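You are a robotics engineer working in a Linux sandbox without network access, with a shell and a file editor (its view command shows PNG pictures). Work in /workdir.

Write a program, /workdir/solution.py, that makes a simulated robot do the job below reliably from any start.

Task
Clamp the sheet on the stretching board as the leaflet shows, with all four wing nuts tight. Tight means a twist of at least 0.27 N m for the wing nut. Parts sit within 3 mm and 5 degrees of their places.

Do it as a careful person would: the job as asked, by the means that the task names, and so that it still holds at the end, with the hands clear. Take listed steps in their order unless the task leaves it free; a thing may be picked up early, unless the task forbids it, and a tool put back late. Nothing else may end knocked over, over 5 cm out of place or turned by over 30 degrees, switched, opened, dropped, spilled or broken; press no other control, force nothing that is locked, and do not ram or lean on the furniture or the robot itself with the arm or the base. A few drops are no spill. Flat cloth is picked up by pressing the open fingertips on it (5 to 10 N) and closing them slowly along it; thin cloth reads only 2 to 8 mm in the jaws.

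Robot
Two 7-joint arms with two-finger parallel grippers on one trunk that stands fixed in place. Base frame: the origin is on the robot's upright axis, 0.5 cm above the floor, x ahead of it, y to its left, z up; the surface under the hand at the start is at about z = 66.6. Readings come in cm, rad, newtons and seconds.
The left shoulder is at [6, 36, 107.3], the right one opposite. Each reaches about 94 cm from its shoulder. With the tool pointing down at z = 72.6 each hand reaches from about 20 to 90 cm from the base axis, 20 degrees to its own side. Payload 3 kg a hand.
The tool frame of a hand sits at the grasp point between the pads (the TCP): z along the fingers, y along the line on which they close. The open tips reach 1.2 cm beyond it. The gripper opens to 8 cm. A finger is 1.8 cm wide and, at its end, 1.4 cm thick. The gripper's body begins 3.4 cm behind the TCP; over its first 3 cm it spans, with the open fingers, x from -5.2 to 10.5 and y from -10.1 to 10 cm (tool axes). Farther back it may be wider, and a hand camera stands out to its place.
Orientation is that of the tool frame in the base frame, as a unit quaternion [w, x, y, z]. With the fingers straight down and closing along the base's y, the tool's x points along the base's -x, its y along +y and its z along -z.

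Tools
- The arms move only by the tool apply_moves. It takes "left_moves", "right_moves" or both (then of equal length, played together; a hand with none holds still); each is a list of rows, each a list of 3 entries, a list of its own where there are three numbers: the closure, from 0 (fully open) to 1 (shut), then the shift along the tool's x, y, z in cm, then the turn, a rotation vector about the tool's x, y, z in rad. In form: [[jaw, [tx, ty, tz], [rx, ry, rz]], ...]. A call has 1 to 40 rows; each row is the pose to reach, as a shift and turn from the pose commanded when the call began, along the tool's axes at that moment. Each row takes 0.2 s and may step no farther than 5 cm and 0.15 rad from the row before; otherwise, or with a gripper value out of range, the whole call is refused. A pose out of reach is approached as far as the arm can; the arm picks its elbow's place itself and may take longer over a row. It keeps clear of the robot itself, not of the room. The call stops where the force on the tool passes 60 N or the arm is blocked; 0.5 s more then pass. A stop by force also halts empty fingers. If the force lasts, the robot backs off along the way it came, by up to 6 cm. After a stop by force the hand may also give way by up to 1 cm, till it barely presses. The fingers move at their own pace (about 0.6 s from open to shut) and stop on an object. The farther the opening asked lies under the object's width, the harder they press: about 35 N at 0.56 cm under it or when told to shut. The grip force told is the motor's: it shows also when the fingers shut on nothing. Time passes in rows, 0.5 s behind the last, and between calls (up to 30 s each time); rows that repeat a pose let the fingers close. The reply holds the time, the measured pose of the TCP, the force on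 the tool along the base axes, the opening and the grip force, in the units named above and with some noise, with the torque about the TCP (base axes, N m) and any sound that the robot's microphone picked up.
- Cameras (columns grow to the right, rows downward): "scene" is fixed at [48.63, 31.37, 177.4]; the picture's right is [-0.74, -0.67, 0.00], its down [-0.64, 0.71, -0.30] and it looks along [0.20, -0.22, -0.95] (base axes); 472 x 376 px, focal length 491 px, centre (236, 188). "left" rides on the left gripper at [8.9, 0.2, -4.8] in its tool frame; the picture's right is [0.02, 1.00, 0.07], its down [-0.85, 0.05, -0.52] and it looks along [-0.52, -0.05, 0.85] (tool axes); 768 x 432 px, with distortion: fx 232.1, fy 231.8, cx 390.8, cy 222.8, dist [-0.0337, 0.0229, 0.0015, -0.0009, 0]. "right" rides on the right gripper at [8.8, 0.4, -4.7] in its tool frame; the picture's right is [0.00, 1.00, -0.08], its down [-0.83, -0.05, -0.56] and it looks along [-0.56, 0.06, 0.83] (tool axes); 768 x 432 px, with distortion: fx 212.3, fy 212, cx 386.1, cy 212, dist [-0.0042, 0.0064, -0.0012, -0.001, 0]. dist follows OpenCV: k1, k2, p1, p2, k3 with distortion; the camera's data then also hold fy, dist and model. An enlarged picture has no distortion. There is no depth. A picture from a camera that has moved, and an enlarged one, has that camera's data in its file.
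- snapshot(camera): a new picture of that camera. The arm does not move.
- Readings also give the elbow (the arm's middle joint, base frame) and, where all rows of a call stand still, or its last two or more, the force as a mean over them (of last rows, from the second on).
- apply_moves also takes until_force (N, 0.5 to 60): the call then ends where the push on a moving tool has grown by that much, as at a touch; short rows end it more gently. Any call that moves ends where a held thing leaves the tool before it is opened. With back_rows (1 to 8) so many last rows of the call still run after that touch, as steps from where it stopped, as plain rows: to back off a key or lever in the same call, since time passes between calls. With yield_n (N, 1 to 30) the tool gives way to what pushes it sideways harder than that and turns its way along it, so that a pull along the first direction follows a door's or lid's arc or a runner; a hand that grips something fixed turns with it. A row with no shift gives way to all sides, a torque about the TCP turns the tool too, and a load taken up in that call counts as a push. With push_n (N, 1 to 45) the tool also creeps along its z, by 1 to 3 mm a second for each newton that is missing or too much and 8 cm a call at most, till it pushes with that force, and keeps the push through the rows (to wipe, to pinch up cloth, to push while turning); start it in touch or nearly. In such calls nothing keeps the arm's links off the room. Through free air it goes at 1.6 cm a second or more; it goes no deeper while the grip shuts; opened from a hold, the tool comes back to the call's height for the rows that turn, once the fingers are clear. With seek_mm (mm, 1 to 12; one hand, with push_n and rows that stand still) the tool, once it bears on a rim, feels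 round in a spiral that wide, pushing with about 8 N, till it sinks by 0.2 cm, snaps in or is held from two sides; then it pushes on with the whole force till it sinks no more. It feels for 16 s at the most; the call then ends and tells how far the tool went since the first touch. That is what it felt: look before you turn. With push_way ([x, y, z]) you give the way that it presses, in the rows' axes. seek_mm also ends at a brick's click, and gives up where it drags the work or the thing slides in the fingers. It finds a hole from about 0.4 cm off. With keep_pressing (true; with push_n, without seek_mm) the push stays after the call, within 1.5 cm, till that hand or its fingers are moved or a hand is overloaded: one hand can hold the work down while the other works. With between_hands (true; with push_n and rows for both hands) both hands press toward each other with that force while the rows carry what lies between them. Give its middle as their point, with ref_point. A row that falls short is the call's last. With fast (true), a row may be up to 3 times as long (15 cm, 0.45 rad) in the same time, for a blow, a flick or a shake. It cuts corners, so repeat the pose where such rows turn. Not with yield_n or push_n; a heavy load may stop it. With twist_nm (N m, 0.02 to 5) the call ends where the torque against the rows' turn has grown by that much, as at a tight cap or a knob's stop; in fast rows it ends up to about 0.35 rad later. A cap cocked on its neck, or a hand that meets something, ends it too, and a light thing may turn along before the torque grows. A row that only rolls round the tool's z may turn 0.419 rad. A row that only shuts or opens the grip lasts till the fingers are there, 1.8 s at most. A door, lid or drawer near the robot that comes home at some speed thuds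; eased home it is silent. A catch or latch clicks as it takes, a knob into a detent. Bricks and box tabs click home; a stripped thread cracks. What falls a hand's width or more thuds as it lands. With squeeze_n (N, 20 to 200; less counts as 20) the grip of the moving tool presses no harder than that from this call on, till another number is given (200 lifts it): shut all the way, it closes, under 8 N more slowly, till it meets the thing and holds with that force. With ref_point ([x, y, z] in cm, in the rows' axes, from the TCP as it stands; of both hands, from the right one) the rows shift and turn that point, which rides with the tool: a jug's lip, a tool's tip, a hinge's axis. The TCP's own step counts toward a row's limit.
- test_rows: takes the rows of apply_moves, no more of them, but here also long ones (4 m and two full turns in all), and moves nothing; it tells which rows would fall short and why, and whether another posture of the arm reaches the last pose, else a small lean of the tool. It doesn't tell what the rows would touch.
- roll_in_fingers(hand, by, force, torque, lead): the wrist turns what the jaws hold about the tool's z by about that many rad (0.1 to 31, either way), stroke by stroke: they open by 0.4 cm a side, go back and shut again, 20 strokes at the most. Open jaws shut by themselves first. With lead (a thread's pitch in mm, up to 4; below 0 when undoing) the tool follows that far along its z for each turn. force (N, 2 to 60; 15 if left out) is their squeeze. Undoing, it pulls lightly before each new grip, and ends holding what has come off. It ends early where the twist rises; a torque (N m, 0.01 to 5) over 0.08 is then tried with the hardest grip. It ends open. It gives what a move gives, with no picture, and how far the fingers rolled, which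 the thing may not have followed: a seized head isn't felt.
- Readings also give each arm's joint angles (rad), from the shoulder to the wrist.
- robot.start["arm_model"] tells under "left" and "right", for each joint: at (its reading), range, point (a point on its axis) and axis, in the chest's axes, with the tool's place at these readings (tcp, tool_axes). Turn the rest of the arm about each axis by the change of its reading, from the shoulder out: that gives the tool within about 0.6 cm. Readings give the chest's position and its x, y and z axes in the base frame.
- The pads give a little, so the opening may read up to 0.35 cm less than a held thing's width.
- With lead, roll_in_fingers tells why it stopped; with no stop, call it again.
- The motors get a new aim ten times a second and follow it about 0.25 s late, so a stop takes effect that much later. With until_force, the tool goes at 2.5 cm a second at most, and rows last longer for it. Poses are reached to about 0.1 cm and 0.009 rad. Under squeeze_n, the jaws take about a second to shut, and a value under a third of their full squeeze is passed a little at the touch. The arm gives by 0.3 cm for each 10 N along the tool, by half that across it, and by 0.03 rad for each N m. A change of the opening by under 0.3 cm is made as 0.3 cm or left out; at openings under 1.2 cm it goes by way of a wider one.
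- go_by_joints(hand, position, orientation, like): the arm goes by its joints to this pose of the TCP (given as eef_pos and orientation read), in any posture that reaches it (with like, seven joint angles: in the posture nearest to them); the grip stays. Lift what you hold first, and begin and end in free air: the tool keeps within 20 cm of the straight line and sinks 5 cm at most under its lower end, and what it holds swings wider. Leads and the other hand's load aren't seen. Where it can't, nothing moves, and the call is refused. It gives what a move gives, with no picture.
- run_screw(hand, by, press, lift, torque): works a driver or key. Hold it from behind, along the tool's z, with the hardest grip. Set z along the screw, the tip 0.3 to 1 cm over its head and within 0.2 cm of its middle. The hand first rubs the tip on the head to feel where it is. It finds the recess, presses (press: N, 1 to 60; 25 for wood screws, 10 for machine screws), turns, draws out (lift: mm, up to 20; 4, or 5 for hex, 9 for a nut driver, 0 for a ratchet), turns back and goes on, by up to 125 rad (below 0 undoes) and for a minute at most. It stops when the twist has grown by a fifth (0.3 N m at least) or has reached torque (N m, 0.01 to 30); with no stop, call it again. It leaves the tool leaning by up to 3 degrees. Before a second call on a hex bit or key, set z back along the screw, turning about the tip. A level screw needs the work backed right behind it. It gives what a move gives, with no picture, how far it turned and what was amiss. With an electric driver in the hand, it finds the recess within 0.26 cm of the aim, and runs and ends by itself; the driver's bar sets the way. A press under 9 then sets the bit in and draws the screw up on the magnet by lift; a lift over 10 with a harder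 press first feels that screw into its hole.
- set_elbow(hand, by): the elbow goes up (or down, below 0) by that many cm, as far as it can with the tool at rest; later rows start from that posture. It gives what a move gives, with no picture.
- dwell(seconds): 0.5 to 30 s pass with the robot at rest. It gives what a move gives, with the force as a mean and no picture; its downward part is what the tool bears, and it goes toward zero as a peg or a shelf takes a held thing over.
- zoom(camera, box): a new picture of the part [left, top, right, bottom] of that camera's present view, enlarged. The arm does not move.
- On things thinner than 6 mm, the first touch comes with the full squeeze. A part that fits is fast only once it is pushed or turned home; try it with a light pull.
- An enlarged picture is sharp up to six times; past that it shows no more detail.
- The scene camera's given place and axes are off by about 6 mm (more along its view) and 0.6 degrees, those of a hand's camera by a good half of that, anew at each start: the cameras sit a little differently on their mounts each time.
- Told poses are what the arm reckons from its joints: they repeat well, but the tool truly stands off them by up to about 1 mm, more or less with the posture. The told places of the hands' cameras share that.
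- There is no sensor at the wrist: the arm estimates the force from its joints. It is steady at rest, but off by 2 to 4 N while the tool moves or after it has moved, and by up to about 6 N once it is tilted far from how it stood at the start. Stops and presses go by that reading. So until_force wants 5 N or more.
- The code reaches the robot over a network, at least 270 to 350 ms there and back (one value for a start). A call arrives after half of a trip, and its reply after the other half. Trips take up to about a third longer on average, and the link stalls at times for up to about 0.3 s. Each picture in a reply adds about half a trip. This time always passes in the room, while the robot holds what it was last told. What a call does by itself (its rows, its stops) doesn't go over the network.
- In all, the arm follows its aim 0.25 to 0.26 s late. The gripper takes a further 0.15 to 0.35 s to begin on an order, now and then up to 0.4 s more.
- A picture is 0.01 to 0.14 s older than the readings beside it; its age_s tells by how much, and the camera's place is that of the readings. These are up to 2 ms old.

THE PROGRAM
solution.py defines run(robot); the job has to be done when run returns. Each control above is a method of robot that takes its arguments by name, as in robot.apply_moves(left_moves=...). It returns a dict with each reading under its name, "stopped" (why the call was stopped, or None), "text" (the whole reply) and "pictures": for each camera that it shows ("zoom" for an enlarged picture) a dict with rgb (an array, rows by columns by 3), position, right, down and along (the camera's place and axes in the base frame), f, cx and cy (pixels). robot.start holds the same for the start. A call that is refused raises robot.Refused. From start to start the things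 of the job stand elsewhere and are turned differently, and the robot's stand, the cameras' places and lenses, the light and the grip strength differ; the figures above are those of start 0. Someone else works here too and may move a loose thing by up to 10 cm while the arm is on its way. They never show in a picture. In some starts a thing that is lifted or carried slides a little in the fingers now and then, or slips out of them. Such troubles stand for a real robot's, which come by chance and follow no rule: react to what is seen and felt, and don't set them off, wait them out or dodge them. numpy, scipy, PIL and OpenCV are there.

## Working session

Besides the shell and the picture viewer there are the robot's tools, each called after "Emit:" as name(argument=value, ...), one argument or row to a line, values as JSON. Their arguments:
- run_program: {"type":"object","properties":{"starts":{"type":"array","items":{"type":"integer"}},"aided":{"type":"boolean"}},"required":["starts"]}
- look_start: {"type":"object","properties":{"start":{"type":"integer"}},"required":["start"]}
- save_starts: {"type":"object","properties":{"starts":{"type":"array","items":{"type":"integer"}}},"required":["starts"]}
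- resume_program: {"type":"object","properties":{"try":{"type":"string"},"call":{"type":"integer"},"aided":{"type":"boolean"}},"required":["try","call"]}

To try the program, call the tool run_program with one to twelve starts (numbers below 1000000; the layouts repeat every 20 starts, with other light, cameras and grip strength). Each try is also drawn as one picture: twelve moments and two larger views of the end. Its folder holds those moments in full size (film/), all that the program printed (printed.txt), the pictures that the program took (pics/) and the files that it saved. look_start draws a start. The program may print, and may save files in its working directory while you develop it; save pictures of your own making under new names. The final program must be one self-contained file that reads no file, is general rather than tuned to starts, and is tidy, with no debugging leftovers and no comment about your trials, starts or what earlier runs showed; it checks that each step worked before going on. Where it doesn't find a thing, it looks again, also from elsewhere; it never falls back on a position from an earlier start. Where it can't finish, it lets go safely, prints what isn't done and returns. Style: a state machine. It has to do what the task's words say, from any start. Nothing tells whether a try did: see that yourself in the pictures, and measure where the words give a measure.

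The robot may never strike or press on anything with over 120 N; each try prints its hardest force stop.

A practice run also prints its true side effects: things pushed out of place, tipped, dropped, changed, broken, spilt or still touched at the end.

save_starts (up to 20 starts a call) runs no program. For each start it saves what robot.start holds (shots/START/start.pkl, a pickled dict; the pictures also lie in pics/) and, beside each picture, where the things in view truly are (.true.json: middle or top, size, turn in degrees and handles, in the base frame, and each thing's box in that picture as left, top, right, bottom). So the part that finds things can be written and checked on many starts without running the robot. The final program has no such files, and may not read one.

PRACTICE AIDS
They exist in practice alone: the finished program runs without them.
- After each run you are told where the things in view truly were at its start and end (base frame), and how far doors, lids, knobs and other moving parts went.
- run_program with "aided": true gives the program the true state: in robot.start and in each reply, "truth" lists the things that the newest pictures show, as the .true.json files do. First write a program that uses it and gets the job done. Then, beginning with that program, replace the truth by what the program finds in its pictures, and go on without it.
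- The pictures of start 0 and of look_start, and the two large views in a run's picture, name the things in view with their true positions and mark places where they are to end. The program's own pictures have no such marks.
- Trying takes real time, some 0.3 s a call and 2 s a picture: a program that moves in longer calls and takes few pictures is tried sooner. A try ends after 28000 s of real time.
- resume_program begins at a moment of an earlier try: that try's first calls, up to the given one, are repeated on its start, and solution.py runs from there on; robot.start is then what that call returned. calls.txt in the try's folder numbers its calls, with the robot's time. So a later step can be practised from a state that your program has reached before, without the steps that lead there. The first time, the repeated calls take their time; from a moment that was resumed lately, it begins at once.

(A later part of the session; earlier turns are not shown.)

View /workdir/tmp/sc0.png

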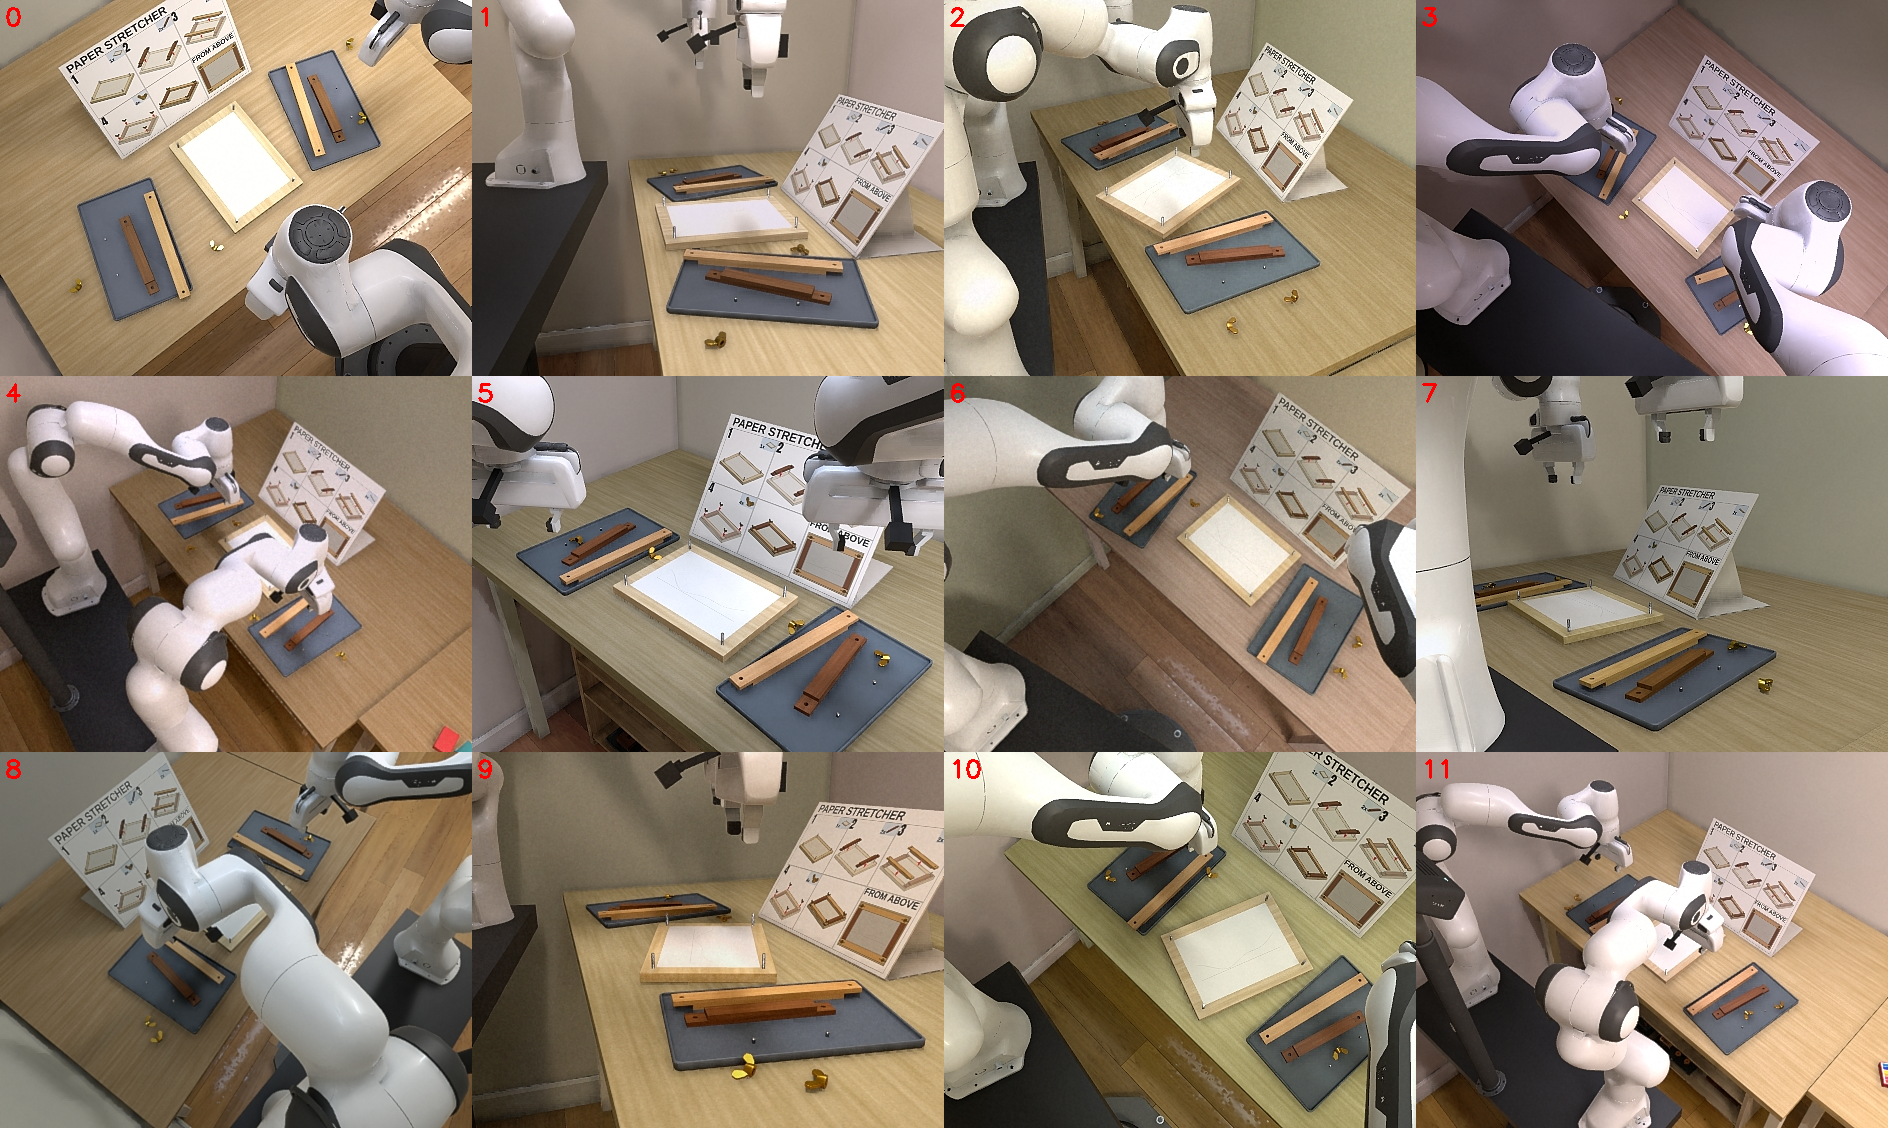

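View /workdir/tmp/sc1.png

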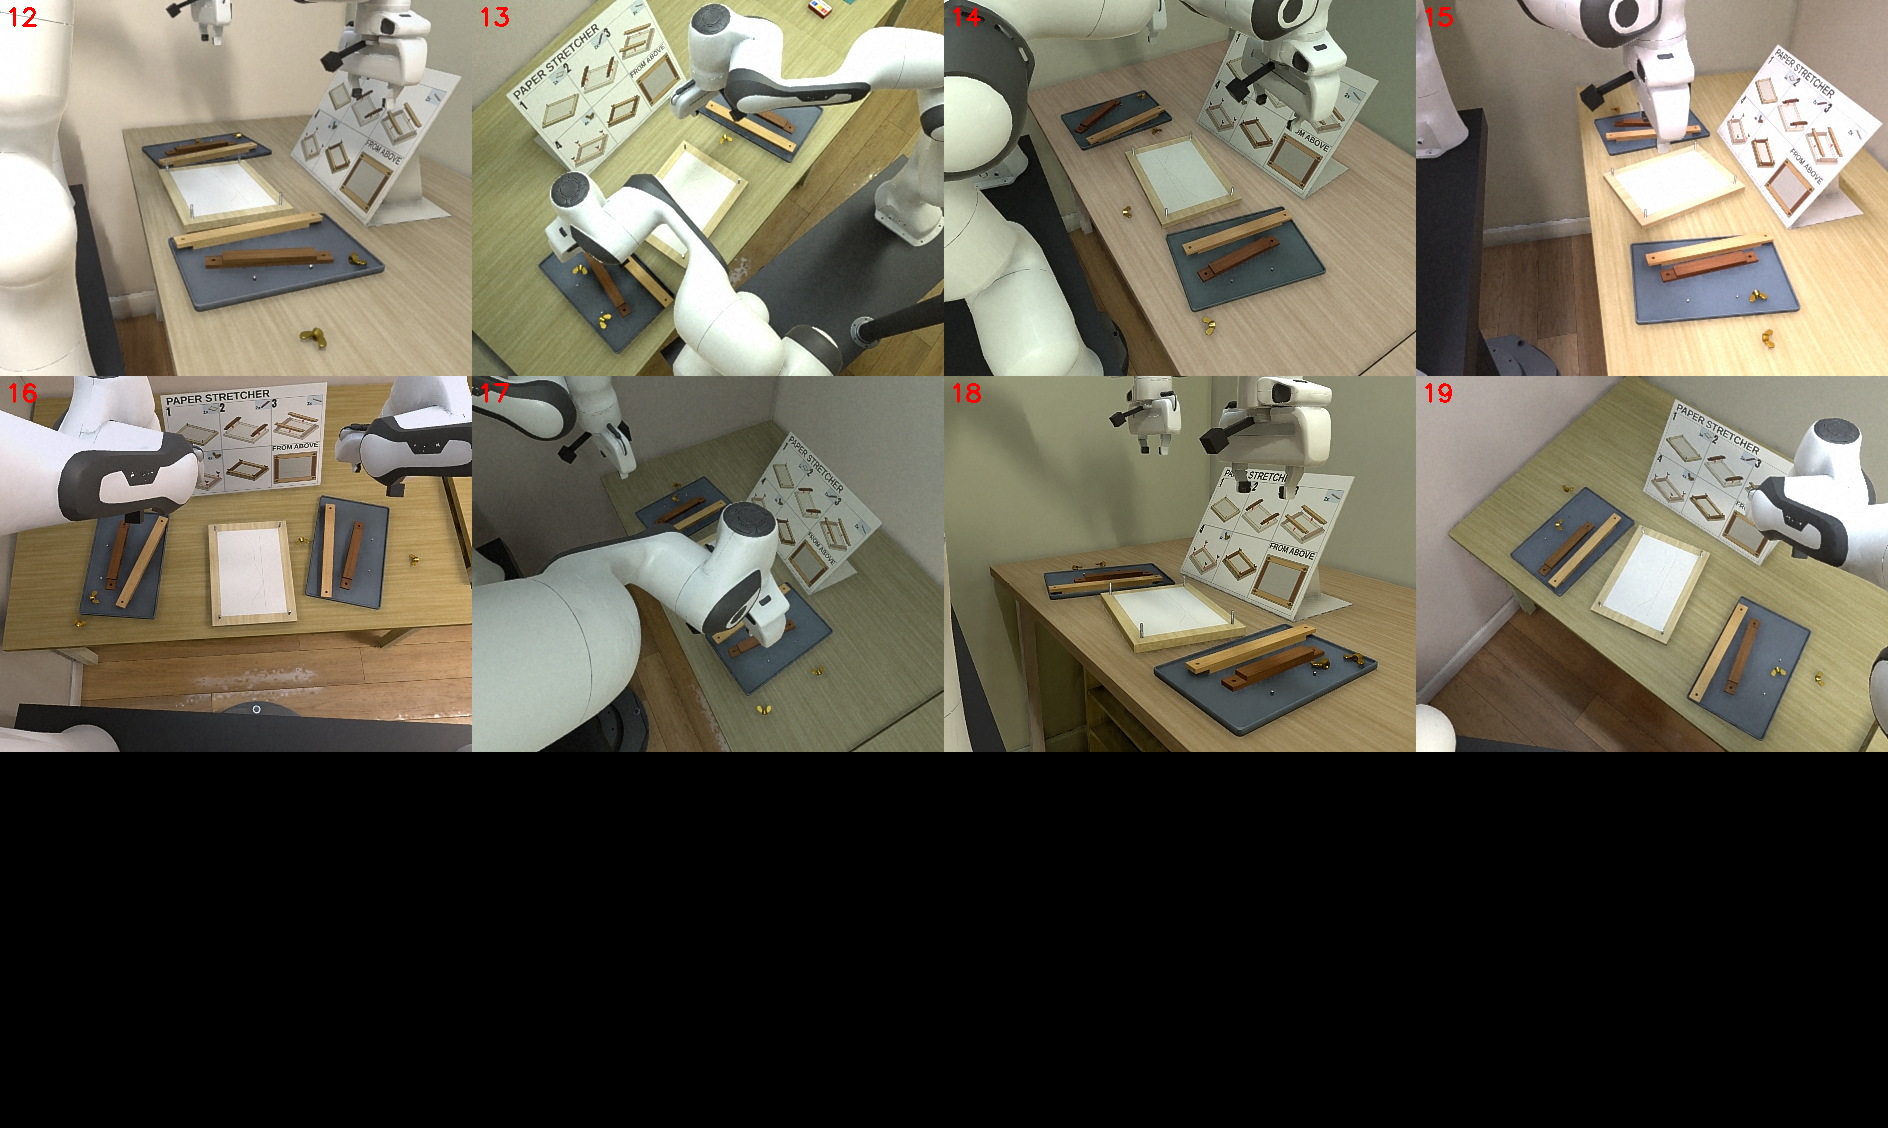

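```bash
cd /workdir; python3 -c "
import json,pickle
for i in range(20):
    seen={}
    for c in ['scene','left','right']:
        for t in json.load(open(f'shots/{i}/pics/000_{c}.true.json'))['things']:
            k=(t['name'],tuple(t.get('centre',[])))
            seen.setdefault(k,[t,''])[1]+=c[0]
    s=pickle.load(open(f'shots/{i}/start.pkl','rb'))
    print('==',i,s['left_eef_pos'],s['right_eef_pos'],s['pictures']['scene']['position'],s['pictures']['scene']['f'])
    for k,(t,c) in sorted(seen.items()):
        print('  ',t['name'],t['centre'],t['size'],t['yaw'],t['tilt'],t['foot_top_z'],c, {a:b for a,b in t.items() if a not in ('name','centre','size','yaw','tilt','foot_top_z','box')} or '')
" | tr -d ',' | sed 's/clamp bar/bar/; s/stretching //'; python3 -c "import numpy,scipy,cv2,PIL; print(numpy.__version__,scipy.__version__,cv2.__version__)"; python3 -c "import torch"; python3 -c "import sklearn"; python3 -c "import mujoco"; python3 -c "import matplotlib"; which gcc g++ cc
```

```text
== 0 [50.14 16.72 94.6] [63.96 -28.28 96.18] [ 48.63  31.37 177.4 ] 490.7
   bar tray [80.0 32.1 67.2] [18.2 28.2 1.1] -116.0 0 [66.6 67.7] slr 
   long bar [73.0 -19.5 67.8] [25.3 2.4 1.4] 147.0 0 [67.1 68.5] slr 
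   long bar [74.8 26.7 67.8] [25.3 2.4 1.4] 153.0 0 [67.1 68.5] slr 
   short bar [69.4 -23.4 67.8] [18.7 2.4 1.4] 152.0 0 [67.1 68.5] slr 
   short bar [77.8 32.6 67.8] [18.7 2.4 1.4] 157.0 0 [67.1 68.5] slr 
   board [76.0 2.5 68.6] [26.4 19.9 4.1] -11.0 0 [66.6 70.6] slr 
   wing nut [61.1 -27.0 67.8] [3.3 1.3 1.7] 126.0 90 [67.1 68.4] slr 
   wing nut [66.2 19.8 67.2] [3.3 1.3 1.7] 15.0 90 [66.6 67.9] slr 
   wing nut [76.3 -41.8 67.2] [3.3 1.3 1.7] -59.0 90 [66.6 67.9] slr 
   wing nut [83.0 46.7 67.2] [3.3 1.3 1.7] 105.0 90 [66.6 67.9] slr 
   wing nut tray [69.9 -23.0 67.2] [18.2 28.2 1.1] -117.0 0 [66.6 67.7] slr 
== 1 [41.34 52.9 99.59] [48.31 4.22 99.11] [ 36.74 -72.3  107.6 ] 465.3
   bar tray [44.2 42.9 69.7] [19.1 29.6 1.1] -65.0 0 [69.2 70.3] slr 
   long bar [47.3 38.6 70.4] [26.6 2.5 1.4] -163.0 0 [69.7 71.1] slr 
   long bar [49.7 -3.1 70.4] [26.6 2.5 1.4] 167.0 0 [69.7 71.1] slr 
   short bar [43.5 43.4 70.4] [19.7 2.5 1.4] -152.0 0 [69.7 71.1] slr 
   short bar [49.3 -10.3 70.4] [19.7 2.5 1.4] 154.0 0 [69.7 71.1] slr 
   stretcher leaflet [72.9 19.6 81.1] [38.8 17.8 23.8] -82.0 0 [69.2 93.0] slr 
   board [45.5 16.4 71.2] [27.8 20.9 4.1] -172.0 0 [69.2 73.3] slr 
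   wing nut [31.1 51.0 69.8] [3.4 1.4 1.8] -71.0 90 [69.2 70.5] slr 
   wing nut [34.0 53.8 69.8] [3.4 1.4 1.8] 70.0 90 [69.2 70.5] slr 
   wing nut [40.7 -22.8 69.8] [3.4 1.4 1.8] -142.0 90 [69.2 70.5] slr 
   wing nut [57.7 2.3 69.8] [3.4 1.4 1.8] -23.0 90 [69.2 70.5] slr 
   wing nut tray [50.0 -9.1 69.7] [19.1 29.6 1.1] -100.0 0 [69.2 70.3] slr 
== 2 [42.8 34.02 110.41] [51.46 -3.91 105.4] [  23.12 -100.35  160.94] 516.5
   bar tray [44.7 45.2 80.8] [22.1 34.2 1.3] -66.0 0 [80.1 81.4] slr 
   long bar [48.1 40.4 81.5] [30.8 3.0 1.6] -152.0 0 [80.7 82.3] slr 
   long bar [57.0 -9.1 81.5] [30.8 3.0 1.6] -171.0 0 [80.7 82.3] slr 
   short bar [43.9 43.6 81.5] [22.8 3.0 1.6] -155.0 0 [80.7 82.3] slr 
   short bar [59.2 -17.1 81.5] [22.8 3.0 1.6] 173.0 0 [80.7 82.3] slr 
   board [51.4 12.7 82.5] [32.1 24.2 4.6] -146.0 0 [80.1 84.8] slr 
   wing nut [39.7 56.8 80.9] [4.0 1.6 2.0] -167.0 90 [80.1 81.7] slr 
   wing nut [51.6 -36.0 80.9] [4.0 1.6 2.0] 78.0 90 [80.1 81.7] slr 
   wing nut [53.5 55.8 81.5] [4.0 1.6 2.0] 143.0 90 [80.7 82.3] slr 
   wing nut [66.4 -32.0 80.9] [4.0 1.6 2.0] -150.0 90 [80.1 81.7] slr 
   wing nut tray [58.4 -16.8 80.8] [22.1 34.2 1.3] -80.0 0 [80.1 81.4] slr 
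== 3 [47.32 23.89 95.96] [49.68 -21.4 92.72] [ 22.3   -7.34 174.26] 365.6
   bar tray [53.1 28.5 65.9] [18.1 28.0 1.1] -89.0 0 [65.4 66.5] slr 
   long bar [44.7 -22.2 66.5] [25.1 2.4 1.3] 141.0 0 [65.9 67.2] slr 
   long bar [52.3 24.4 66.5] [25.1 2.4 1.3] 11.0 0 [65.9 67.2] slr 
   short bar [40.0 -27.0 66.5] [18.6 2.4 1.3] 153.0 0 [65.9 67.2] slr 
   short bar [54.1 28.6 66.5] [18.6 2.4 1.3] -169.0 0 [65.9 67.2] slr 
   stretcher leaflet [77.9 -1.6 76.7] [38.8 17.8 22.7] -100.0 0 [65.4 88.1] slr 
   board [51.9 -0.2 67.3] [26.2 19.8 4.0] -99.0 0 [65.4 69.3] slr 
   wing nut [31.8 -33.1 66.0] [3.2 1.3 1.7] 59.0 90 [65.4 66.7] slr 
   wing nut [39.5 13.6 66.0] [3.2 1.3 1.7] 166.0 90 [65.4 66.7] slr 
   wing nut [41.6 -41.6 66.0] [3.2 1.3 1.7] -91.0 90 [65.4 66.7] slr 
   wing nut [71.0 37.6 66.0] [3.2 1.3 1.7] -111.0 90 [65.4 66.7] slr 
   wing nut tray [42.4 -25.3 65.9] [18.1 28.0 1.1] -114.0 0 [65.4 66.5] slr 
== 4 [55.6 24.26 104.57] [54.4 -22.37 104.36] [ -4.7  -79.74 229.61] 516.5
   bar tray [60.5 43.1 78.6] [21.0 32.4 1.4] -88.0 0 [77.9 79.3] slr 
   long bar [58.6 38.7 79.4] [29.1 2.8 1.7] -9.0 0 [78.6 80.3] slr 
   long bar [60.5 -15.1 79.4] [29.1 2.8 1.7] -172.0 0 [78.6 80.3] slr 
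   short bar [59.7 45.6 79.4] [21.6 2.8 1.7] 167.0 0 [78.6 80.3] slr 
   short bar [60.9 -23.0 79.4] [21.6 2.8 1.7] -171.0 0 [78.6 80.3] slr 
   stretcher leaflet [92.8 15.2 92.6] [44.2 20.3 29.3] -84.0 0 [77.9 107.2] slr 
   board [66.4 9.5 80.4] [30.4 23.0 5.0] -87.0 0 [77.9 82.9] slr 
   wing nut [44.4 27.1 78.7] [3.7 1.5 2.1] -8.0 90 [77.9 79.4] slr 
   wing nut [47.9 -9.7 78.7] [3.7 1.5 2.1] -32.0 90 [77.9 79.4] slr 
   wing nut [63.7 -36.1 78.7] [3.7 1.5 2.1] -68.0 90 [77.9 79.4] slr 
   wing nut [65.3 28.6 78.7] [3.7 1.5 2.1] 126.0 90 [77.9 79.4] slr 
   wing nut tray [59.9 -21.8 78.6] [21.0 32.4 1.4] -89.0 0 [77.9 79.3] slr 
== 5 [60.88 28.21 105.48] [58.04 -22.39 107.19] [ -0.66  -7.69 142.3 ] 507.2
   bar tray [95.3 30.2 79.5] [20.8 32.2 1.3] -128.0 0 [78.9 80.2] slr 
   long bar [65.7 -15.0 80.3] [28.9 2.8 1.6] 134.0 0 [79.5 81.0] slr 
   long bar [90.9 24.2 80.3] [28.9 2.8 1.6] 141.0 0 [79.5 81.0] slr 
   short bar [61.3 -20.8 80.3] [21.4 2.8 1.6] -31.0 0 [79.5 81.0] slr 
   short bar [96.3 30.3 80.3] [21.4 2.8 1.6] -29.0 0 [79.5 81.0] slr 
   board [79.5 3.6 81.2] [30.2 22.8 4.6] -125.0 0 [78.9 83.5] slr 
   wing nut [65.1 -29.3 80.2] [3.7 1.5 2.0] -174.0 90 [79.5 81.0] slr 
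   wing nut [72.3 -14.6 79.6] [3.7 1.5 2.0] -40.0 90 [78.3 80.8] slr 
   wing nut [93.1 16.8 79.7] [3.7 1.5 2.0] 52.0 79 [78.1 81.3] slr 
   wing nut [96.3 36.1 80.2] [3.7 1.5 2.0] -111.0 90 [79.5 81.0] slr 
   wing nut tray [60.3 -19.7 79.5] [20.8 32.2 1.3] -131.0 0 [78.9 80.2] slr 
== 6 [64.48 26.7 101.02] [63.8 -27.68 103.92] [ 18.8   -6.91 178.18] 415.6
   bar tray [71.3 34.5 73.6] [19.0 29.5 1.2] -93.0 0 [73.1 74.2] slr 
   long bar [57.7 -17.4 74.3] [26.5 2.5 1.4] 173.0 0 [73.6 75.1] slr 
   long bar [70.6 28.8 74.3] [26.5 2.5 1.4] -13.0 0 [73.6 75.1] slr 
   short bar [58.0 -23.1 74.3] [19.6 2.5 1.4] 179.0 0 [73.6 75.1] slr 
   short bar [71.7 37.0 74.3] [19.6 2.5 1.4] 168.0 0 [73.6 75.1] slr 
   stretcher leaflet [91.9 -6.4 85.2] [40.1 18.4 24.4] -107.0 0 [73.1 97.4] slr 
   board [69.6 2.9 75.2] [27.7 20.9 4.3] -106.0 0 [73.1 77.3] slr 
   wing nut [52.0 -34.3 73.7] [3.4 1.4 1.8] -92.0 90 [73.1 74.4] slr 
   wing nut [59.2 42.4 74.3] [3.4 1.4 1.8] 62.0 90 [73.6 75.0] slr 
   wing nut [61.0 -35.2 73.7] [3.4 1.4 1.8] 179.0 90 [73.1 74.4] slr 
   wing nut [76.2 20.4 73.7] [3.4 1.4 1.8] 82.0 90 [73.1 74.4] slr 
   wing nut tray [59.0 -22.5 73.6] [19.0 29.5 1.2] -96.0 0 [73.1 74.2] slr 
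== 7 [57.61 21.0 90.8] [55.04 -18.26 98.52] [ -5.17 -76.9   95.95] 516.5
   bar tray [49.3 31.8 65.1] [18.8 29.1 1.1] -90.0 0 [64.5 65.6] slr 
   long bar [44.0 -21.8 65.7] [26.1 2.5 1.3] -173.0 0 [65.0 66.3] slr 
   long bar [48.2 25.7 65.7] [26.1 2.5 1.3] 4.0 0 [65.0 66.3] slr 
   short bar [43.1 -27.8 65.7] [19.3 2.5 1.3] -167.0 0 [65.0 66.3] slr 
   short bar [47.2 31.6 65.7] [19.3 2.5 1.3] -177.0 0 [65.0 66.3] slr 
   stretcher leaflet [78.0 4.7 76.1] [39.8 18.2 23.2] -105.0 0 [64.5 87.8] slr 
   board [50.7 5.9 66.4] [27.3 20.6 3.8] 83.0 0 [64.5 68.3] slr 
   wing nut [46.3 37.4 65.7] [3.4 1.3 1.6] -169.0 90 [65.0 66.4] slr 
   wing nut [49.3 -38.9 65.2] [3.4 1.3 1.6] 26.0 90 [64.5 65.9] slr 
   wing nut [56.6 -28.1 65.7] [3.4 1.3 1.6] -26.0 90 [65.0 66.4] slr 
   wing nut [61.2 31.1 65.7] [3.4 1.3 1.6] 81.0 90 [65.0 66.4] slr 
   wing nut tray [44.2 -26.1 65.1] [18.8 29.1 1.1] -83.0 0 [64.5 65.6] slr 
== 8 [51.78 24.25 113.06] [49.21 -21.21 115.63] [ 16.93  47.27 182.56] 347.6
   bar tray [56.4 30.3 85.8] [21.3 33.0 1.5] -81.0 0 [85.1 86.6] slr 
   long bar [58.4 23.1 86.7] [29.7 2.8 1.8] -176.0 0 [85.8 87.6] slr 
   long bar [65.1 -24.5 86.7] [29.7 2.8 1.8] -174.0 0 [85.8 87.6] slr 
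   short bar [55.3 30.9 86.7] [22.0 2.8 1.8] -3.0 0 [85.8 87.6] slr 
   short bar [63.9 -34.2 86.7] [22.0 2.8 1.8] -177.0 0 [85.8 87.6] slr 
   board [60.2 -2.1 87.7] [31.0 23.4 5.3] -89.0 0 [85.1 90.4] slr 
   wing nut [45.6 45.7 85.9] [3.8 1.5 2.2] 90.0 90 [85.1 86.6] slr 
   wing nut [50.6 44.4 85.9] [3.8 1.5 2.2] -7.0 90 [85.1 86.6] slr 
   wing nut [58.6 -41.0 86.5] [3.8 1.5 2.2] -156.0 90 [85.8 87.3] slr 
   wing nut [68.9 -45.8 85.9] [3.8 1.5 2.2] 2.0 90 [85.1 86.6] slr 
   wing nut tray [65.4 -32.0 85.8] [21.3 33.0 1.5] -78.0 0 [85.1 86.6] slr 
== 9 [61.84 20.34 102.37] [55.77 -26.8 100.82] [ 41.05 -93.08 107.26] 516.5
   bar tray [48.3 36.1 74.8] [20.9 32.3 1.3] -74.0 0 [74.2 75.5] slr 
   long bar [48.4 30.0 75.6] [29.0 2.8 1.6] 7.0 0 [74.8 76.4] slr 
   long bar [61.2 -23.1 75.6] [29.0 2.8 1.6] -179.0 0 [74.8 76.4] slr 
   short bar [46.7 35.9 75.6] [21.4 2.8 1.6] 1.0 0 [74.8 76.4] slr 
   short bar [58.7 -28.3 75.6] [21.4 2.8 1.6] -179.0 0 [74.8 76.4] slr 
   stretcher leaflet [87.5 6.6 87.7] [45.1 20.7 27.1] -76.0 0 [74.2 101.2] slr 
   board [56.1 1.1 76.6] [30.3 22.8 4.7] -100.0 0 [74.2 78.9] slr 
   wing nut [52.4 46.3 75.5] [3.7 1.5 2.0] 63.0 90 [74.8 76.3] slr 
   wing nut [53.5 -41.4 75.0] [3.7 1.5 2.0] -134.0 82 [73.5 76.5] slr 
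   wing nut [60.8 -45.0 74.9] [3.7 1.5 2.0] -127.0 90 [74.2 75.7] slr 
   wing nut [63.5 24.5 74.9] [3.7 1.5 2.0] 168.0 90 [74.2 75.7] slr 
   wing nut tray [61.2 -29.3 74.8] [20.9 32.3 1.3] -89.0 0 [74.2 75.5] slr 
== 10 [57.68 39.55 101.72] [64.53 -12.96 107.23] [ 26.92  -2.31 177.69] 469.9
   bar tray [57.6 47.5 74.5] [19.6 30.3 1.3] -80.0 0 [73.9 75.2] slr 
   long bar [56.8 40.8 75.3] [27.2 2.6 1.6] -171.0 0 [74.5 76.0] slr 
   long bar [64.1 -1.5 75.3] [27.2 2.6 1.6] 173.0 0 [74.5 76.0] slr 
   short bar [60.7 49.8 75.3] [20.2 2.6 1.6] 179.0 0 [74.5 76.0] slr 
   short bar [61.8 -7.3 75.3] [20.2 2.6 1.6] 169.0 0 [74.5 76.0] slr 
   stretcher leaflet [90.7 25.6 87.2] [40.6 18.6 26.5] -82.0 0 [73.9 100.4] slr 
   board [58.8 18.8 76.2] [28.5 21.5 4.6] -13.0 0 [73.9 78.5] slr 
   wing nut [46.9 52.8 75.2] [3.5 1.4 1.9] 84.0 90 [74.5 75.9] slr 
   wing nut [61.9 -11.8 75.2] [3.5 1.4 1.9] -10.0 90 [74.5 75.9] slr 
   wing nut [67.3 38.5 74.9] [3.5 1.4 1.9] 116.0 73 [73.2 76.7] slr 
   wing nut [72.9 -19.5 74.6] [3.5 1.4 1.9] 125.0 90 [73.9 75.3] slr 
   wing nut tray [63.4 -6.6 74.5] [19.6 30.3 1.3] -88.0 0 [73.9 75.2] slr 
== 11 [50.84 12.64 113.5] [43.24 -27.82 110.83] [-39.83 -83.81 223.32] 516.5
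   bar tray [59.4 18.8 82.4] [21.4 33.1 1.4] -94.0 0 [81.8 83.1] slr 
   long bar [53.9 -36.2 83.2] [29.7 2.8 1.7] 169.0 0 [82.4 84.1] slr 
   long bar [58.1 13.3 83.2] [29.7 2.8 1.7] -11.0 0 [82.4 84.1] slr 
   short bar [54.3 -43.1 83.2] [22.0 2.8 1.7] 163.0 0 [82.4 84.1] slr 
   short bar [57.1 19.4 83.2] [22.0 2.8 1.7] 171.0 0 [82.4 84.1] slr 
   board [60.2 -9.5 84.2] [31.0 23.4 4.9] 175.0 0 [81.8 86.7] slr 
   wing nut [47.0 31.7 82.5] [3.8 1.5 2.1] 149.0 90 [81.8 83.3] slr 
   wing nut [51.4 -47.7 83.2] [3.8 1.5 2.1] -5.0 90 [82.4 83.9] slr 
   wing nut [53.1 33.5 82.5] [3.8 1.5 2.1] 65.0 90 [81.8 83.3] slr 
   wing nut [61.3 -53.7 83.2] [3.8 1.5 2.1] 164.0 90 [82.4 83.9] slr 
   wing nut tray [53.3 -43.9 82.4] [21.4 33.1 1.4] -101.0 0 [81.8 83.1] slr 
== 12 [51.04 26.25 117.72] [66.36 -19.78 110.87] [ 12.56 -87.24 128.13] 449.5
   bar tray [52.7 37.4 84.1] [22.1 34.2 1.5] -85.0 0 [83.3 84.8] slr 
   long bar [44.7 -15.0 84.9] [30.8 3.0 1.8] -1.0 0 [84.0 85.8] slr 
   long bar [51.9 31.1 84.9] [30.8 3.0 1.8] 9.0 0 [84.0 85.8] slr 
   short bar [43.7 -25.4 84.9] [22.8 3.0 1.8] 163.0 0 [84.0 85.8] slr 
   short bar [51.8 38.8 84.9] [22.8 3.0 1.8] -176.0 0 [84.0 85.8] slr 
   stretcher leaflet [81.7 0.7 98.5] [45.3 20.8 30.4] -98.0 0 [83.3 113.7] slr 
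   board [45.7 6.4 86.0] [32.1 24.2 5.4] 87.0 0 [83.3 88.7] slr 
   wing nut [41.1 -45.3 84.1] [4.0 1.6 2.3] -57.0 90 [83.3 84.9] slr 
   wing nut [52.8 44.8 84.8] [4.0 1.6 2.3] 93.0 90 [84.0 85.6] slr 
   wing nut [57.9 -31.5 84.8] [4.0 1.6 2.3] 89.0 90 [84.0 85.6] slr 
   wing nut [66.2 45.8 84.8] [4.0 1.6 2.3] -101.0 90 [84.0 85.6] slr 
   wing nut tray [45.1 -23.3 84.1] [22.1 34.2 1.5] -93.0 0 [83.3 84.8] slr 
== 13 [40.15 42.86 116.7] [48.24 5.53 123.99] [  1.23  43.24 227.06] 516.5
   bar tray [37.5 49.0 91.5] [20.7 32.0 1.4] -84.0 0 [90.8 92.2] slr 
   long bar [36.5 41.4 92.3] [28.7 2.8 1.8] -173.0 0 [91.4 93.2] slr 
   long bar [48.3 -9.5 92.3] [28.7 2.8 1.8] -159.0 0 [91.4 93.2] slr 
   short bar [37.5 49.0 92.3] [21.3 2.8 1.8] 176.0 0 [91.4 93.2] slr 
   short bar [49.6 -15.3 92.3] [21.3 2.8 1.8] -160.0 0 [91.4 93.2] slr 
   stretcher leaflet [78.9 18.6 105.8] [44.3 20.3 30.1] -80.0 0 [90.8 120.9] slr 
   board [41.9 19.6 93.4] [30.0 22.6 5.2] 106.0 0 [90.8 96.0] slr 
   wing nut [29.4 55.1 92.2] [3.7 1.5 2.2] -63.0 90 [91.4 92.9] slr 
   wing nut [44.1 52.7 92.2] [3.7 1.5 2.2] -132.0 90 [91.4 92.9] slr 
   wing nut [50.0 -1.6 91.5] [3.7 1.5 2.2] -113.0 90 [90.8 92.2] slr 
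   wing nut [50.4 -30.2 91.5] [3.7 1.5 2.2] 26.0 90 [90.8 92.2] slr 
   wing nut tray [50.9 -15.8 91.5] [20.7 32.0 1.4] -71.0 0 [90.8 92.2] slr 
== 14 [50.98 22.03 113.61] [55.65 -26.12 116.52] [ 14.34 -68.42 154.6 ] 375.8
   bar tray [43.6 33.4 82.1] [20.4 31.6 1.4] -87.0 0 [81.4 82.8] slr 
   long bar [45.1 27.0 82.9] [28.4 2.7 1.7] -168.0 0 [82.0 83.7] slr 
   long bar [52.4 -25.8 82.9] [28.4 2.7 1.7] 175.0 0 [82.0 83.7] slr 
   short bar [38.8 36.6 82.9] [21.0 2.7 1.7] -148.0 0 [82.0 83.7] slr 
   short bar [48.8 -31.7 82.9] [21.0 2.7 1.7] -179.0 0 [82.0 83.7] slr 
   stretcher leaflet [80.2 -0.4 96.2] [44.2 20.3 29.7] -80.0 0 [81.4 111.1] slr 
   board [49.1 -1.5 83.9] [29.7 22.4 4.9] -94.0 0 [81.4 86.3] slr 
   wing nut [31.3 -6.9 82.1] [3.7 1.5 2.1] 72.0 90 [81.4 82.9] slr 
   wing nut [34.6 -42.1 82.1] [3.7 1.5 2.1] -106.0 90 [81.4 82.9] slr 
   wing nut [52.3 20.7 82.1] [3.7 1.5 2.1] 8.0 90 [81.4 82.9] slr 
   wing nut [56.1 40.8 82.8] [3.7 1.5 2.1] -76.0 90 [82.0 83.5] slr 
   wing nut tray [50.2 -30.9 82.1] [20.4 31.6 1.4] -100.0 0 [81.4 82.8] slr 
== 15 [53.24 37.09 100.04] [50.15 -12.66 98.19] [ 33.96 -71.29 135.2 ] 436.6
   bar tray [61.5 33.6 69.3] [18.7 29.0 1.1] -86.0 0 [68.7 69.8] slr 
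   long bar [60.9 -15.2 69.9] [26.1 2.5 1.4] 179.0 0 [69.2 70.6] slr 
   long bar [61.2 29.4 69.9] [26.1 2.5 1.4] 174.0 0 [69.2 70.6] slr 
   short bar [59.3 -19.1 69.9] [19.3 2.5 1.4] -180.0 0 [69.2 70.6] slr 
   short bar [61.3 35.5 69.9] [19.3 2.5 1.4] 165.0 0 [69.2 70.6] slr 
   board [60.0 7.6 70.7] [27.2 20.5 4.1] 14.0 0 [68.7 72.8] slr 
   wing nut [54.0 46.5 69.4] [3.4 1.3 1.7] -55.0 90 [68.7 70.0] slr 
   wing nut [62.6 47.9 69.4] [3.4 1.3 1.7] 172.0 90 [68.7 70.0] slr 
   wing nut [63.2 -36.0 69.4] [3.4 1.3 1.7] 69.0 90 [68.7 70.0] slr 
   wing nut [64.9 -28.1 69.9] [3.4 1.3 1.7] -1.0 90 [69.2 70.5] slr 
   wing nut tray [58.5 -20.8 69.3] [18.7 29.0 1.1] -100.0 0 [68.7 69.8] slr 
== 16 [52.8 25.72 93.22] [64.07 -18.35 85.35] [ 11.66   9.07 160.58] 442.5
   bar tray [51.6 37.4 59.0] [18.2 28.1 1.1] -91.0 0 [58.4 59.5] slr 
   long bar [51.8 33.0 59.6] [25.3 2.4 1.4] 162.0 0 [58.9 60.3] slr 
   long bar [56.9 -12.7 59.6] [25.3 2.4 1.4] 176.0 0 [58.9 60.3] slr 
   short bar [53.4 39.6 59.6] [18.7 2.4 1.4] 176.0 0 [58.9 60.3] slr 
   short bar [56.0 -18.8 59.6] [18.7 2.4 1.4] 166.0 0 [58.9 60.3] slr 
   stretcher leaflet [81.9 9.0 69.8] [38.7 17.7 22.8] -81.0 0 [58.4 81.2] slr 
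   board [50.2 6.4 60.4] [26.4 19.9 4.0] 6.0 0 [58.4 62.4] slr 
   wing nut [35.7 46.4 59.1] [3.3 1.3 1.7] 77.0 90 [58.4 59.7] slr 
   wing nut [41.8 43.6 59.6] [3.3 1.3 1.7] 19.0 90 [58.9 60.2] slr 
   wing nut [55.3 -34.2 59.1] [3.3 1.3 1.7] -172.0 90 [58.4 59.7] slr 
   wing nut [59.1 -6.3 59.1] [3.3 1.3 1.7] -69.0 90 [58.4 59.7] slr 
   wing nut tray [57.3 -18.1 59.0] [18.2 28.1 1.1] -99.0 0 [58.4 59.5] slr 
== 17 [50.92 22.25 105.02] [52.34 -23.3 98.13] [ 31.28 -43.91 160.47] 340.2
   bar tray [71.7 25.7 70.7] [19.4 30.0 1.3] -90.0 0 [70.0 71.3] slr 
   long bar [64.7 -17.8 71.4] [27.0 2.6 1.5] -179.0 0 [70.6 72.2] slr 
   long bar [70.3 20.3 71.4] [27.0 2.6 1.5] 179.0 0 [70.6 72.2] slr 
   short bar [62.2 -24.9 71.4] [20.0 2.6 1.5] -11.0 0 [70.6 72.2] slr 
   short bar [70.0 26.5 71.4] [20.0 2.6 1.5] -179.0 0 [70.6 72.2] slr 
   board [64.2 1.1 72.3] [28.2 21.3 4.5] 176.0 0 [70.0 74.6] slr 
   wing nut [50.6 -38.9 70.7] [3.5 1.4 1.9] 144.0 90 [70.0 71.4] slr 
   wing nut [68.0 -40.1 70.7] [3.5 1.4 1.9] 162.0 90 [70.0 71.4] slr 
   wing nut [71.6 32.3 71.3] [3.5 1.4 1.9] 77.0 90 [70.6 72.0] slr 
   wing nut [75.7 38.0 70.7] [3.5 1.4 1.9] -15.0 90 [70.0 71.4] slr 
   wing nut tray [64.7 -25.0 70.7] [19.4 30.0 1.3] -92.0 0 [70.0 71.3] slr 
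== 18 [62.7 14.25 112.52] [54.69 -34.58 107.74] [  9.09 -85.02 114.29] 451.8
   bar tray [52.9 22.9 78.7] [20.3 31.5 1.4] -101.0 0 [78.0 79.4] slr 
   long bar [50.1 16.3 79.5] [28.3 2.7 1.7] -11.0 0 [78.6 80.3] slr 
   long bar [58.1 -30.9 79.5] [28.3 2.7 1.7] -177.0 0 [78.6 80.3] slr 
   short bar [54.8 22.7 79.5] [20.9 2.7 1.7] -11.0 0 [78.6 80.3] slr 
   short bar [56.9 -37.1 79.5] [20.9 2.7 1.7] 3.0 0 [78.6 80.3] slr 
   stretcher leaflet [83.7 -1.7 92.7] [43.1 19.8 29.3] -89.0 0 [78.0 107.3] slr 
   board [53.7 -7.0 80.5] [29.5 22.3 4.9] 79.0 0 [78.0 83.0] slr 
   wing nut [49.8 38.3 78.7] [3.6 1.5 2.1] 40.0 90 [78.0 79.5] slr 
   wing nut [57.4 38.2 78.7] [3.6 1.5 2.1] -68.0 90 [78.0 79.5] slr 
   wing nut [63.8 -40.4 79.4] [3.6 1.5 2.1] 177.0 90 [78.6 80.1] slr 
   wing nut [69.6 -42.3 79.4] [3.6 1.5 2.1] -84.0 90 [78.6 80.1] slr 
   wing nut tray [55.9 -36.1 78.7] [20.3 31.5 1.4] -86.0 0 [78.0 79.4] slr 
== 19 [35.7 65.7 91.24] [61.9 -25.88 96.37] [  6.43  -4.91 178.88] 475.8
   long bar [44.3 -16.0 66.1] [27.3 2.6 1.4] 158.0 0 [65.4 66.9] slr 
   long bar [68.3 22.0 66.1] [27.3 2.6 1.4] 150.0 0 [65.4 66.9] slr 
   short bar [44.1 -21.7 66.1] [20.2 2.6 1.4] 163.0 0 [65.4 66.9] slr 
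   short bar [68.3 27.5 66.1] [20.2 2.6 1.4] 149.0 0 [65.4 66.9] slr 
   stretcher leaflet [88.0 -12.8 77.4] [40.5 18.6 25.0] -121.0 0 [64.9 89.9] slr 
   board [61.1 2.9 67.0] [28.6 21.5 4.2] -18.0 0 [64.9 69.1] slr 
   wing nut [40.6 -40.3 65.6] [3.5 1.4 1.8] 6.0 90 [64.9 66.3] slr 
   wing nut [40.9 -30.3 66.1] [3.5 1.4 1.8] -78.0 90 [65.4 66.8] slr 
   wing nut [75.4 31.1 66.1] [3.5 1.4 1.8] 11.0 90 [65.4 66.8] slr 
   wing nut [88.5 31.7 65.6] [3.5 1.4 1.8] 80.0 90 [64.9 66.3] slr 
   wing nut tray [42.3 -23.8 65.5] [19.7 30.4 1.2] -113.0 0 [64.9 66.0] slr 
2.3.5 1.16.1 4.12.0Traceback (most recent call last):
  File "<string>", line 1, in <module>
    import torch
ModuleNotFoundError: No module named 'torch'
Traceback (most recent call last):
  File "<string>", line 1, in <module>
    import sklearn
ModuleNotFoundError: No module named 'sklearn'
Traceback (most recent call last):
  File "<string>", line 1, in <module>
    import matplotlib
ModuleNotFoundError: No module named 'matplotlib'
which: no gcc in (/usr/local/sbin:/usr/local/bin:/usr/sbin:/usr/bin:/sbin:/bin)
which: no g++ in (/usr/local/sbin:/usr/local/bin:/usr/sbin:/usr/bin:/sbin:/bin)
which: no cc in (/usr/local/sbin:/usr/local/bin:/usr/sbin:/usr/bin:/sbin:/bin)
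```

```bash
cd /workdir; mkdir -p dev; cat > dev/base.py <<'EOF'
import numpy as np, cv2, pickle
from scipy.spatial.transform import Rotation as Rot
def Rq(q): return Rot.from_quat([q[1],q[2],q[3],q[0]]).as_matrix()
def qR(R):
    q=Rot.from_matrix(R).as_quat(); return [q[3],q[0],q[1],q[2]]
def rv(v): return Rot.from_rotvec(v).as_matrix()
DOWN=np.diag([-1.,1,-1])
def down(yaw): return rv([0,0,yaw])@DOWN
class B:
    def __init__(s,robot):
        s.r=robot; s.last=robot.start; s.jaw={'left':0,'right':0}
        s.cmd={h:s.pose(h) for h in s.jaw}
    def pose(s,h): return np.array(s.last[h+'_eef_pos'],float),Rq(s.last[h+'_orientation'])
    def move(s,h,p=None,R=None,jaw=None,step=4.,hold=0,**kw):
        p0,R0=s.cmd[h]
        p=p0 if p is None else np.array(p,float); R=R0 if R is None else R
        if jaw is not None: s.jaw[h]=jaw
        t=R0.T@(p-p0); w=Rot.from_matrix(R0.T@R).as_rotvec()
        n=int(max(1,np.ceil(np.linalg.norm(t)/step),np.ceil(np.linalg.norm(w)/.14)))
        rows=[[s.jaw[h],(t*min(1,(i+1)/n)).tolist(),(w*min(1,(i+1)/n)).tolist()] for i in range(n+hold)]
        s.last=s.r.apply_moves(**{h+'_moves':rows},**kw)
        s.cmd[h]=(p,R) if not s.last['stopped'] else s.pose(h)
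        return s.last
def proj(c,P):
    d=np.array(P)-c['position']; x=d@c['right']/(d@c['along']); y=d@c['down']/(d@c['along'])
    if 'dist' in c:
        k1,k2,p1,p2,k3=c['dist']; r=x*x+y*y; f=1+k1*r+k2*r*r
        x,y=x*f+2*p1*x*y+p2*(r+2*x*x),y*f+p1*(r+2*y*y)+2*p2*x*y
    return np.array([c['cx']+c['f']*x,c['cy']+c.get('fy',c['f'])*y])
EOF
cat dev/base.py > solution.py; cat >> solution.py <<'EOF'
import time
def run(robot):
    b=B(robot)
    print(robot.start['truth'])
    z=robot.zoom(camera='scene',box=[50,0,260,165]); print(z['text'],{k:(v if k!='rgb' else v.shape) for k,v in z['pictures']['zoom'].items()}, z.keys())
    def zo(h,P,half):
        c=b.last['pictures'][h]; u=proj(c,P)
        z=robot.zoom(camera=h,box=[int(u[0]-half),int(u[1]-half),int(u[0]+half),int(u[1]+half)])
        print(u,half,z['text'],{k:(v if k!='rgb' else v.shape) for k,v in z['pictures']['zoom'].items()},{k:(v if k!='rgb' else v.shape) for k,v in c.items()})
    r=b.move('left',[68,19.8,75],down(0)); print(r['text'],r.keys(),r['pictures'].keys())
    zo('left',[66.2,19.8,67.2],50)
    r=b.move('left',[74,19.8,75],down(0))
    zo('left',[66.2,19.8,67.2],50)
    r=b.move('left',[62,19.8,72],down(0))
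    zo('left',[66.2,19.8,67.2],50)
    zo('left',[66.5,12.5,69.5],50)
    zo('left',[64.5,32,68],50)
    r=b.move('left',[75,0,90],rv([0,-.5,0])@down(0))
    zo('left',[100,-8,78],130)
    r=b.move('right',[76,-41.8,72],down(0))
    zo('right',[76.3,-41.8,67.2],50)
    r=b.move('right',[76,-41.8,72],down(1.2))
    zo('right',[76.3,-41.8,67.2],50)
    r=b.move('right',[76,-41.8,72],down(-1.2))
    zo('right',[76.3,-41.8,67.2],50)
    r=b.move('right',[61,-27,73],down(0))
    zo('right',[61.1,-27,67.8],50)
    r=b.move('right',jaw=1)
    zo('right',[61,-27,73],60)
    print(r['truth'])
EOF
```

```text
(no output)
```

Emit:
run_program(
  starts=[0],
  aided=true,
)

```text
start 0: the program crashed; ended at 3 s after 2 calls; force stops 0; side effects: none; picture: runs/003_start0/film.png
truly, at the start (base frame, cm): stretching board middle [76.0, 2.5, 68.6], turned -11.0 degrees; short clamp bar middle [77.8, 32.6, 67.8], turned 157.0 degrees; long clamp bar middle [74.8, 26.7, 67.8], turned 153.0 degrees; short clamp bar middle [69.4, -23.4, 67.8], turned 152.0 degrees; long clamp bar middle [73.0, -19.5, 67.8], turned 147.0 degrees; wing nut middle [83.0, 46.7, 67.2], turned 105.0 degrees; wing nut middle [66.2, 19.8, 67.2], turned 15.0 degrees; wing nut middle [76.3, -41.8, 67.2], turned -59.0 degrees; wing nut middle [61.1, -27.0, 67.8], turned 126.0 degrees; wing nut tray middle [69.9, -23.0, 67.2], turned -117.0 degrees; clamp bar tray middle [80.0, 32.1, 67.2], turned -116.0 degrees
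truly, at the end (base frame, cm): stretching board middle [76.0, 2.5, 68.6], turned -11.0 degrees; short clamp bar middle [77.8, 32.6, 67.8], turned 157.0 degrees; long clamp bar middle [74.8, 26.7, 67.8], turned 153.0 degrees; short clamp bar middle [69.4, -23.4, 67.8], turned 152.0 degrees; long clamp bar middle [73.0, -19.5, 67.8], turned 147.0 degrees; wing nut middle [83.0, 46.7, 67.2], turned 105.0 degrees; wing nut middle [66.2, 19.8, 67.2], turned 15.0 degrees; wing nut middle [76.3, -41.8, 67.2], turned -59.0 degrees; wing nut middle [61.1, -27.0, 67.8], turned 126.0 degrees; clamp bar tray middle [80.0, 32.1, 67.2], turned -116.0 degrees; wing nut tray middle [69.9, -23.0, 67.2], turned -117.0 degrees; stretcher leaflet middle [102.2, -1.6, 78.2], turned -101.0 degrees
': [61.1, -27.0, 67.8], 'size': [3.3, 1.3, 1.7], 'yaw': 126.0, 'tilt': 90, 'foot_top_z': [67.1, 68.4]}, {'name': 'wing nut tray', 'centre': [69.9, -23.0, 67.2], 'size': [18.2, 28.2, 1.1], 'yaw': -117.0, 'tilt': 0, 'foot_top_z': [66.6, 67.7]}, {'name': 'clamp bar tray', 'centre': [80.0, 32.1, 67.2], 'size': [18.2, 28.2, 1.1], 'yaw': -116.0, 'tilt': 0, 'foot_top_z': [66.6, 67.7]}]
2.25 times; it has an f, cx and cy of its own {'position': array([ 48.63,  31.37, 177.4 ]), 'right': array([-0.7395, -0.6731,  0.    ]), 'down': array([-0.6424,  0.7058, -0.2985]), 'along': array([ 0.2009, -0.2208, -0.9544]), 'f': 1102.9, 'cx': 418.1, 'cy': 422.6, 'age_s': 0.121, 'rgb': (376, 472, 3)} dict_keys(['stopped', 'text', '2.25 times; it has an f, cx and cy of its own', 'truth', 'pictures'])
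clock: 2.7
left_eef_pos: [68.0, 19.84, 75.08]
left_orientation: [-0.001, 0.001, 1.0, 0.0]
left_force: [-4.3, -0.4, 1.4]
left_moment: [-0.11, -0.34, -0.02]
left_gripper_width: 8.01
left_grasp_force: 0.1
left_joint angles: [0.216, 0.778, 0.038, 1.806, -0.047, 0.56, 0.284]
left_elbow: [33.32, 29.69, 124.01]
right_eef_pos: [63.95, -28.28, 96.2]
right_orientation: [0.0, 0.0, 1.0, 0.0]
right_force: [0.4, 0.2, 0.6]
right_moment: [-0.04, 0.11, -0.13]
right_gripper_width: 8.01
right_grasp_force: 0.0
right_joint angles: [0.101, 0.237, 0.031, 2.058, -0.01, 0.848, 0.14]
right_elbow: [21.31, -34.19, 136.1]
left joints allow a turn about the tool's z of: [4.538, -2.269]
chest position: [-0.01, -0.02, 107.29]
chest axes: [[1.0, 0.0, 0.0002], [0.0, 1.0, 0.0001], [-0.0002, -0.0001, 1.0]] dict_keys(['stopped', 'text', 'clock', 'left_eef_pos', 'left_orientation', 'left_force', 'left_moment', 'left_gripper_width', 'left_grasp_force', 'left_joint angles', 'left_elbow', 'right_eef_pos', 'right_orientation', 'right_force', 'right_moment', 'right_gripper_width', 'right_grasp_force', 'right_joint angles', 'right_elbow', "left joints allow a turn about the tool's z of", 'chest position', 'chest axes', 'truth', 'pictures']) dict_keys([])
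Traceback (most recent call last):
  File "solution.py", line 40, in run
    zo('left',[66.2,19.8,67.2],50)
    ~~^^^^^^^^^^^^^^^^^^^^^^^^^^^^
  File "solution.py", line 36, in zo
    c=b.last['pictures'][h]; u=proj(c,P)
      ~~~~~~~~~~~~~~~~~~^^^
KeyError: 'left'
```

Emit:
save_starts(
  starts=[25,45,20,1005],
)

```text
shots/25: start.pkl, pics/000_scene.true.json, pics/000_right.true.json, pics/000_left.true.json
shots/45: start.pkl, pics/000_scene.true.json, pics/000_right.true.json, pics/000_left.true.json
shots/20: start.pkl, pics/000_scene.true.json, pics/000_right.true.json, pics/000_left.true.json
shots/1005: start.pkl, pics/000_scene.true.json, pics/000_right.true.json, pics/000_left.true.json
```

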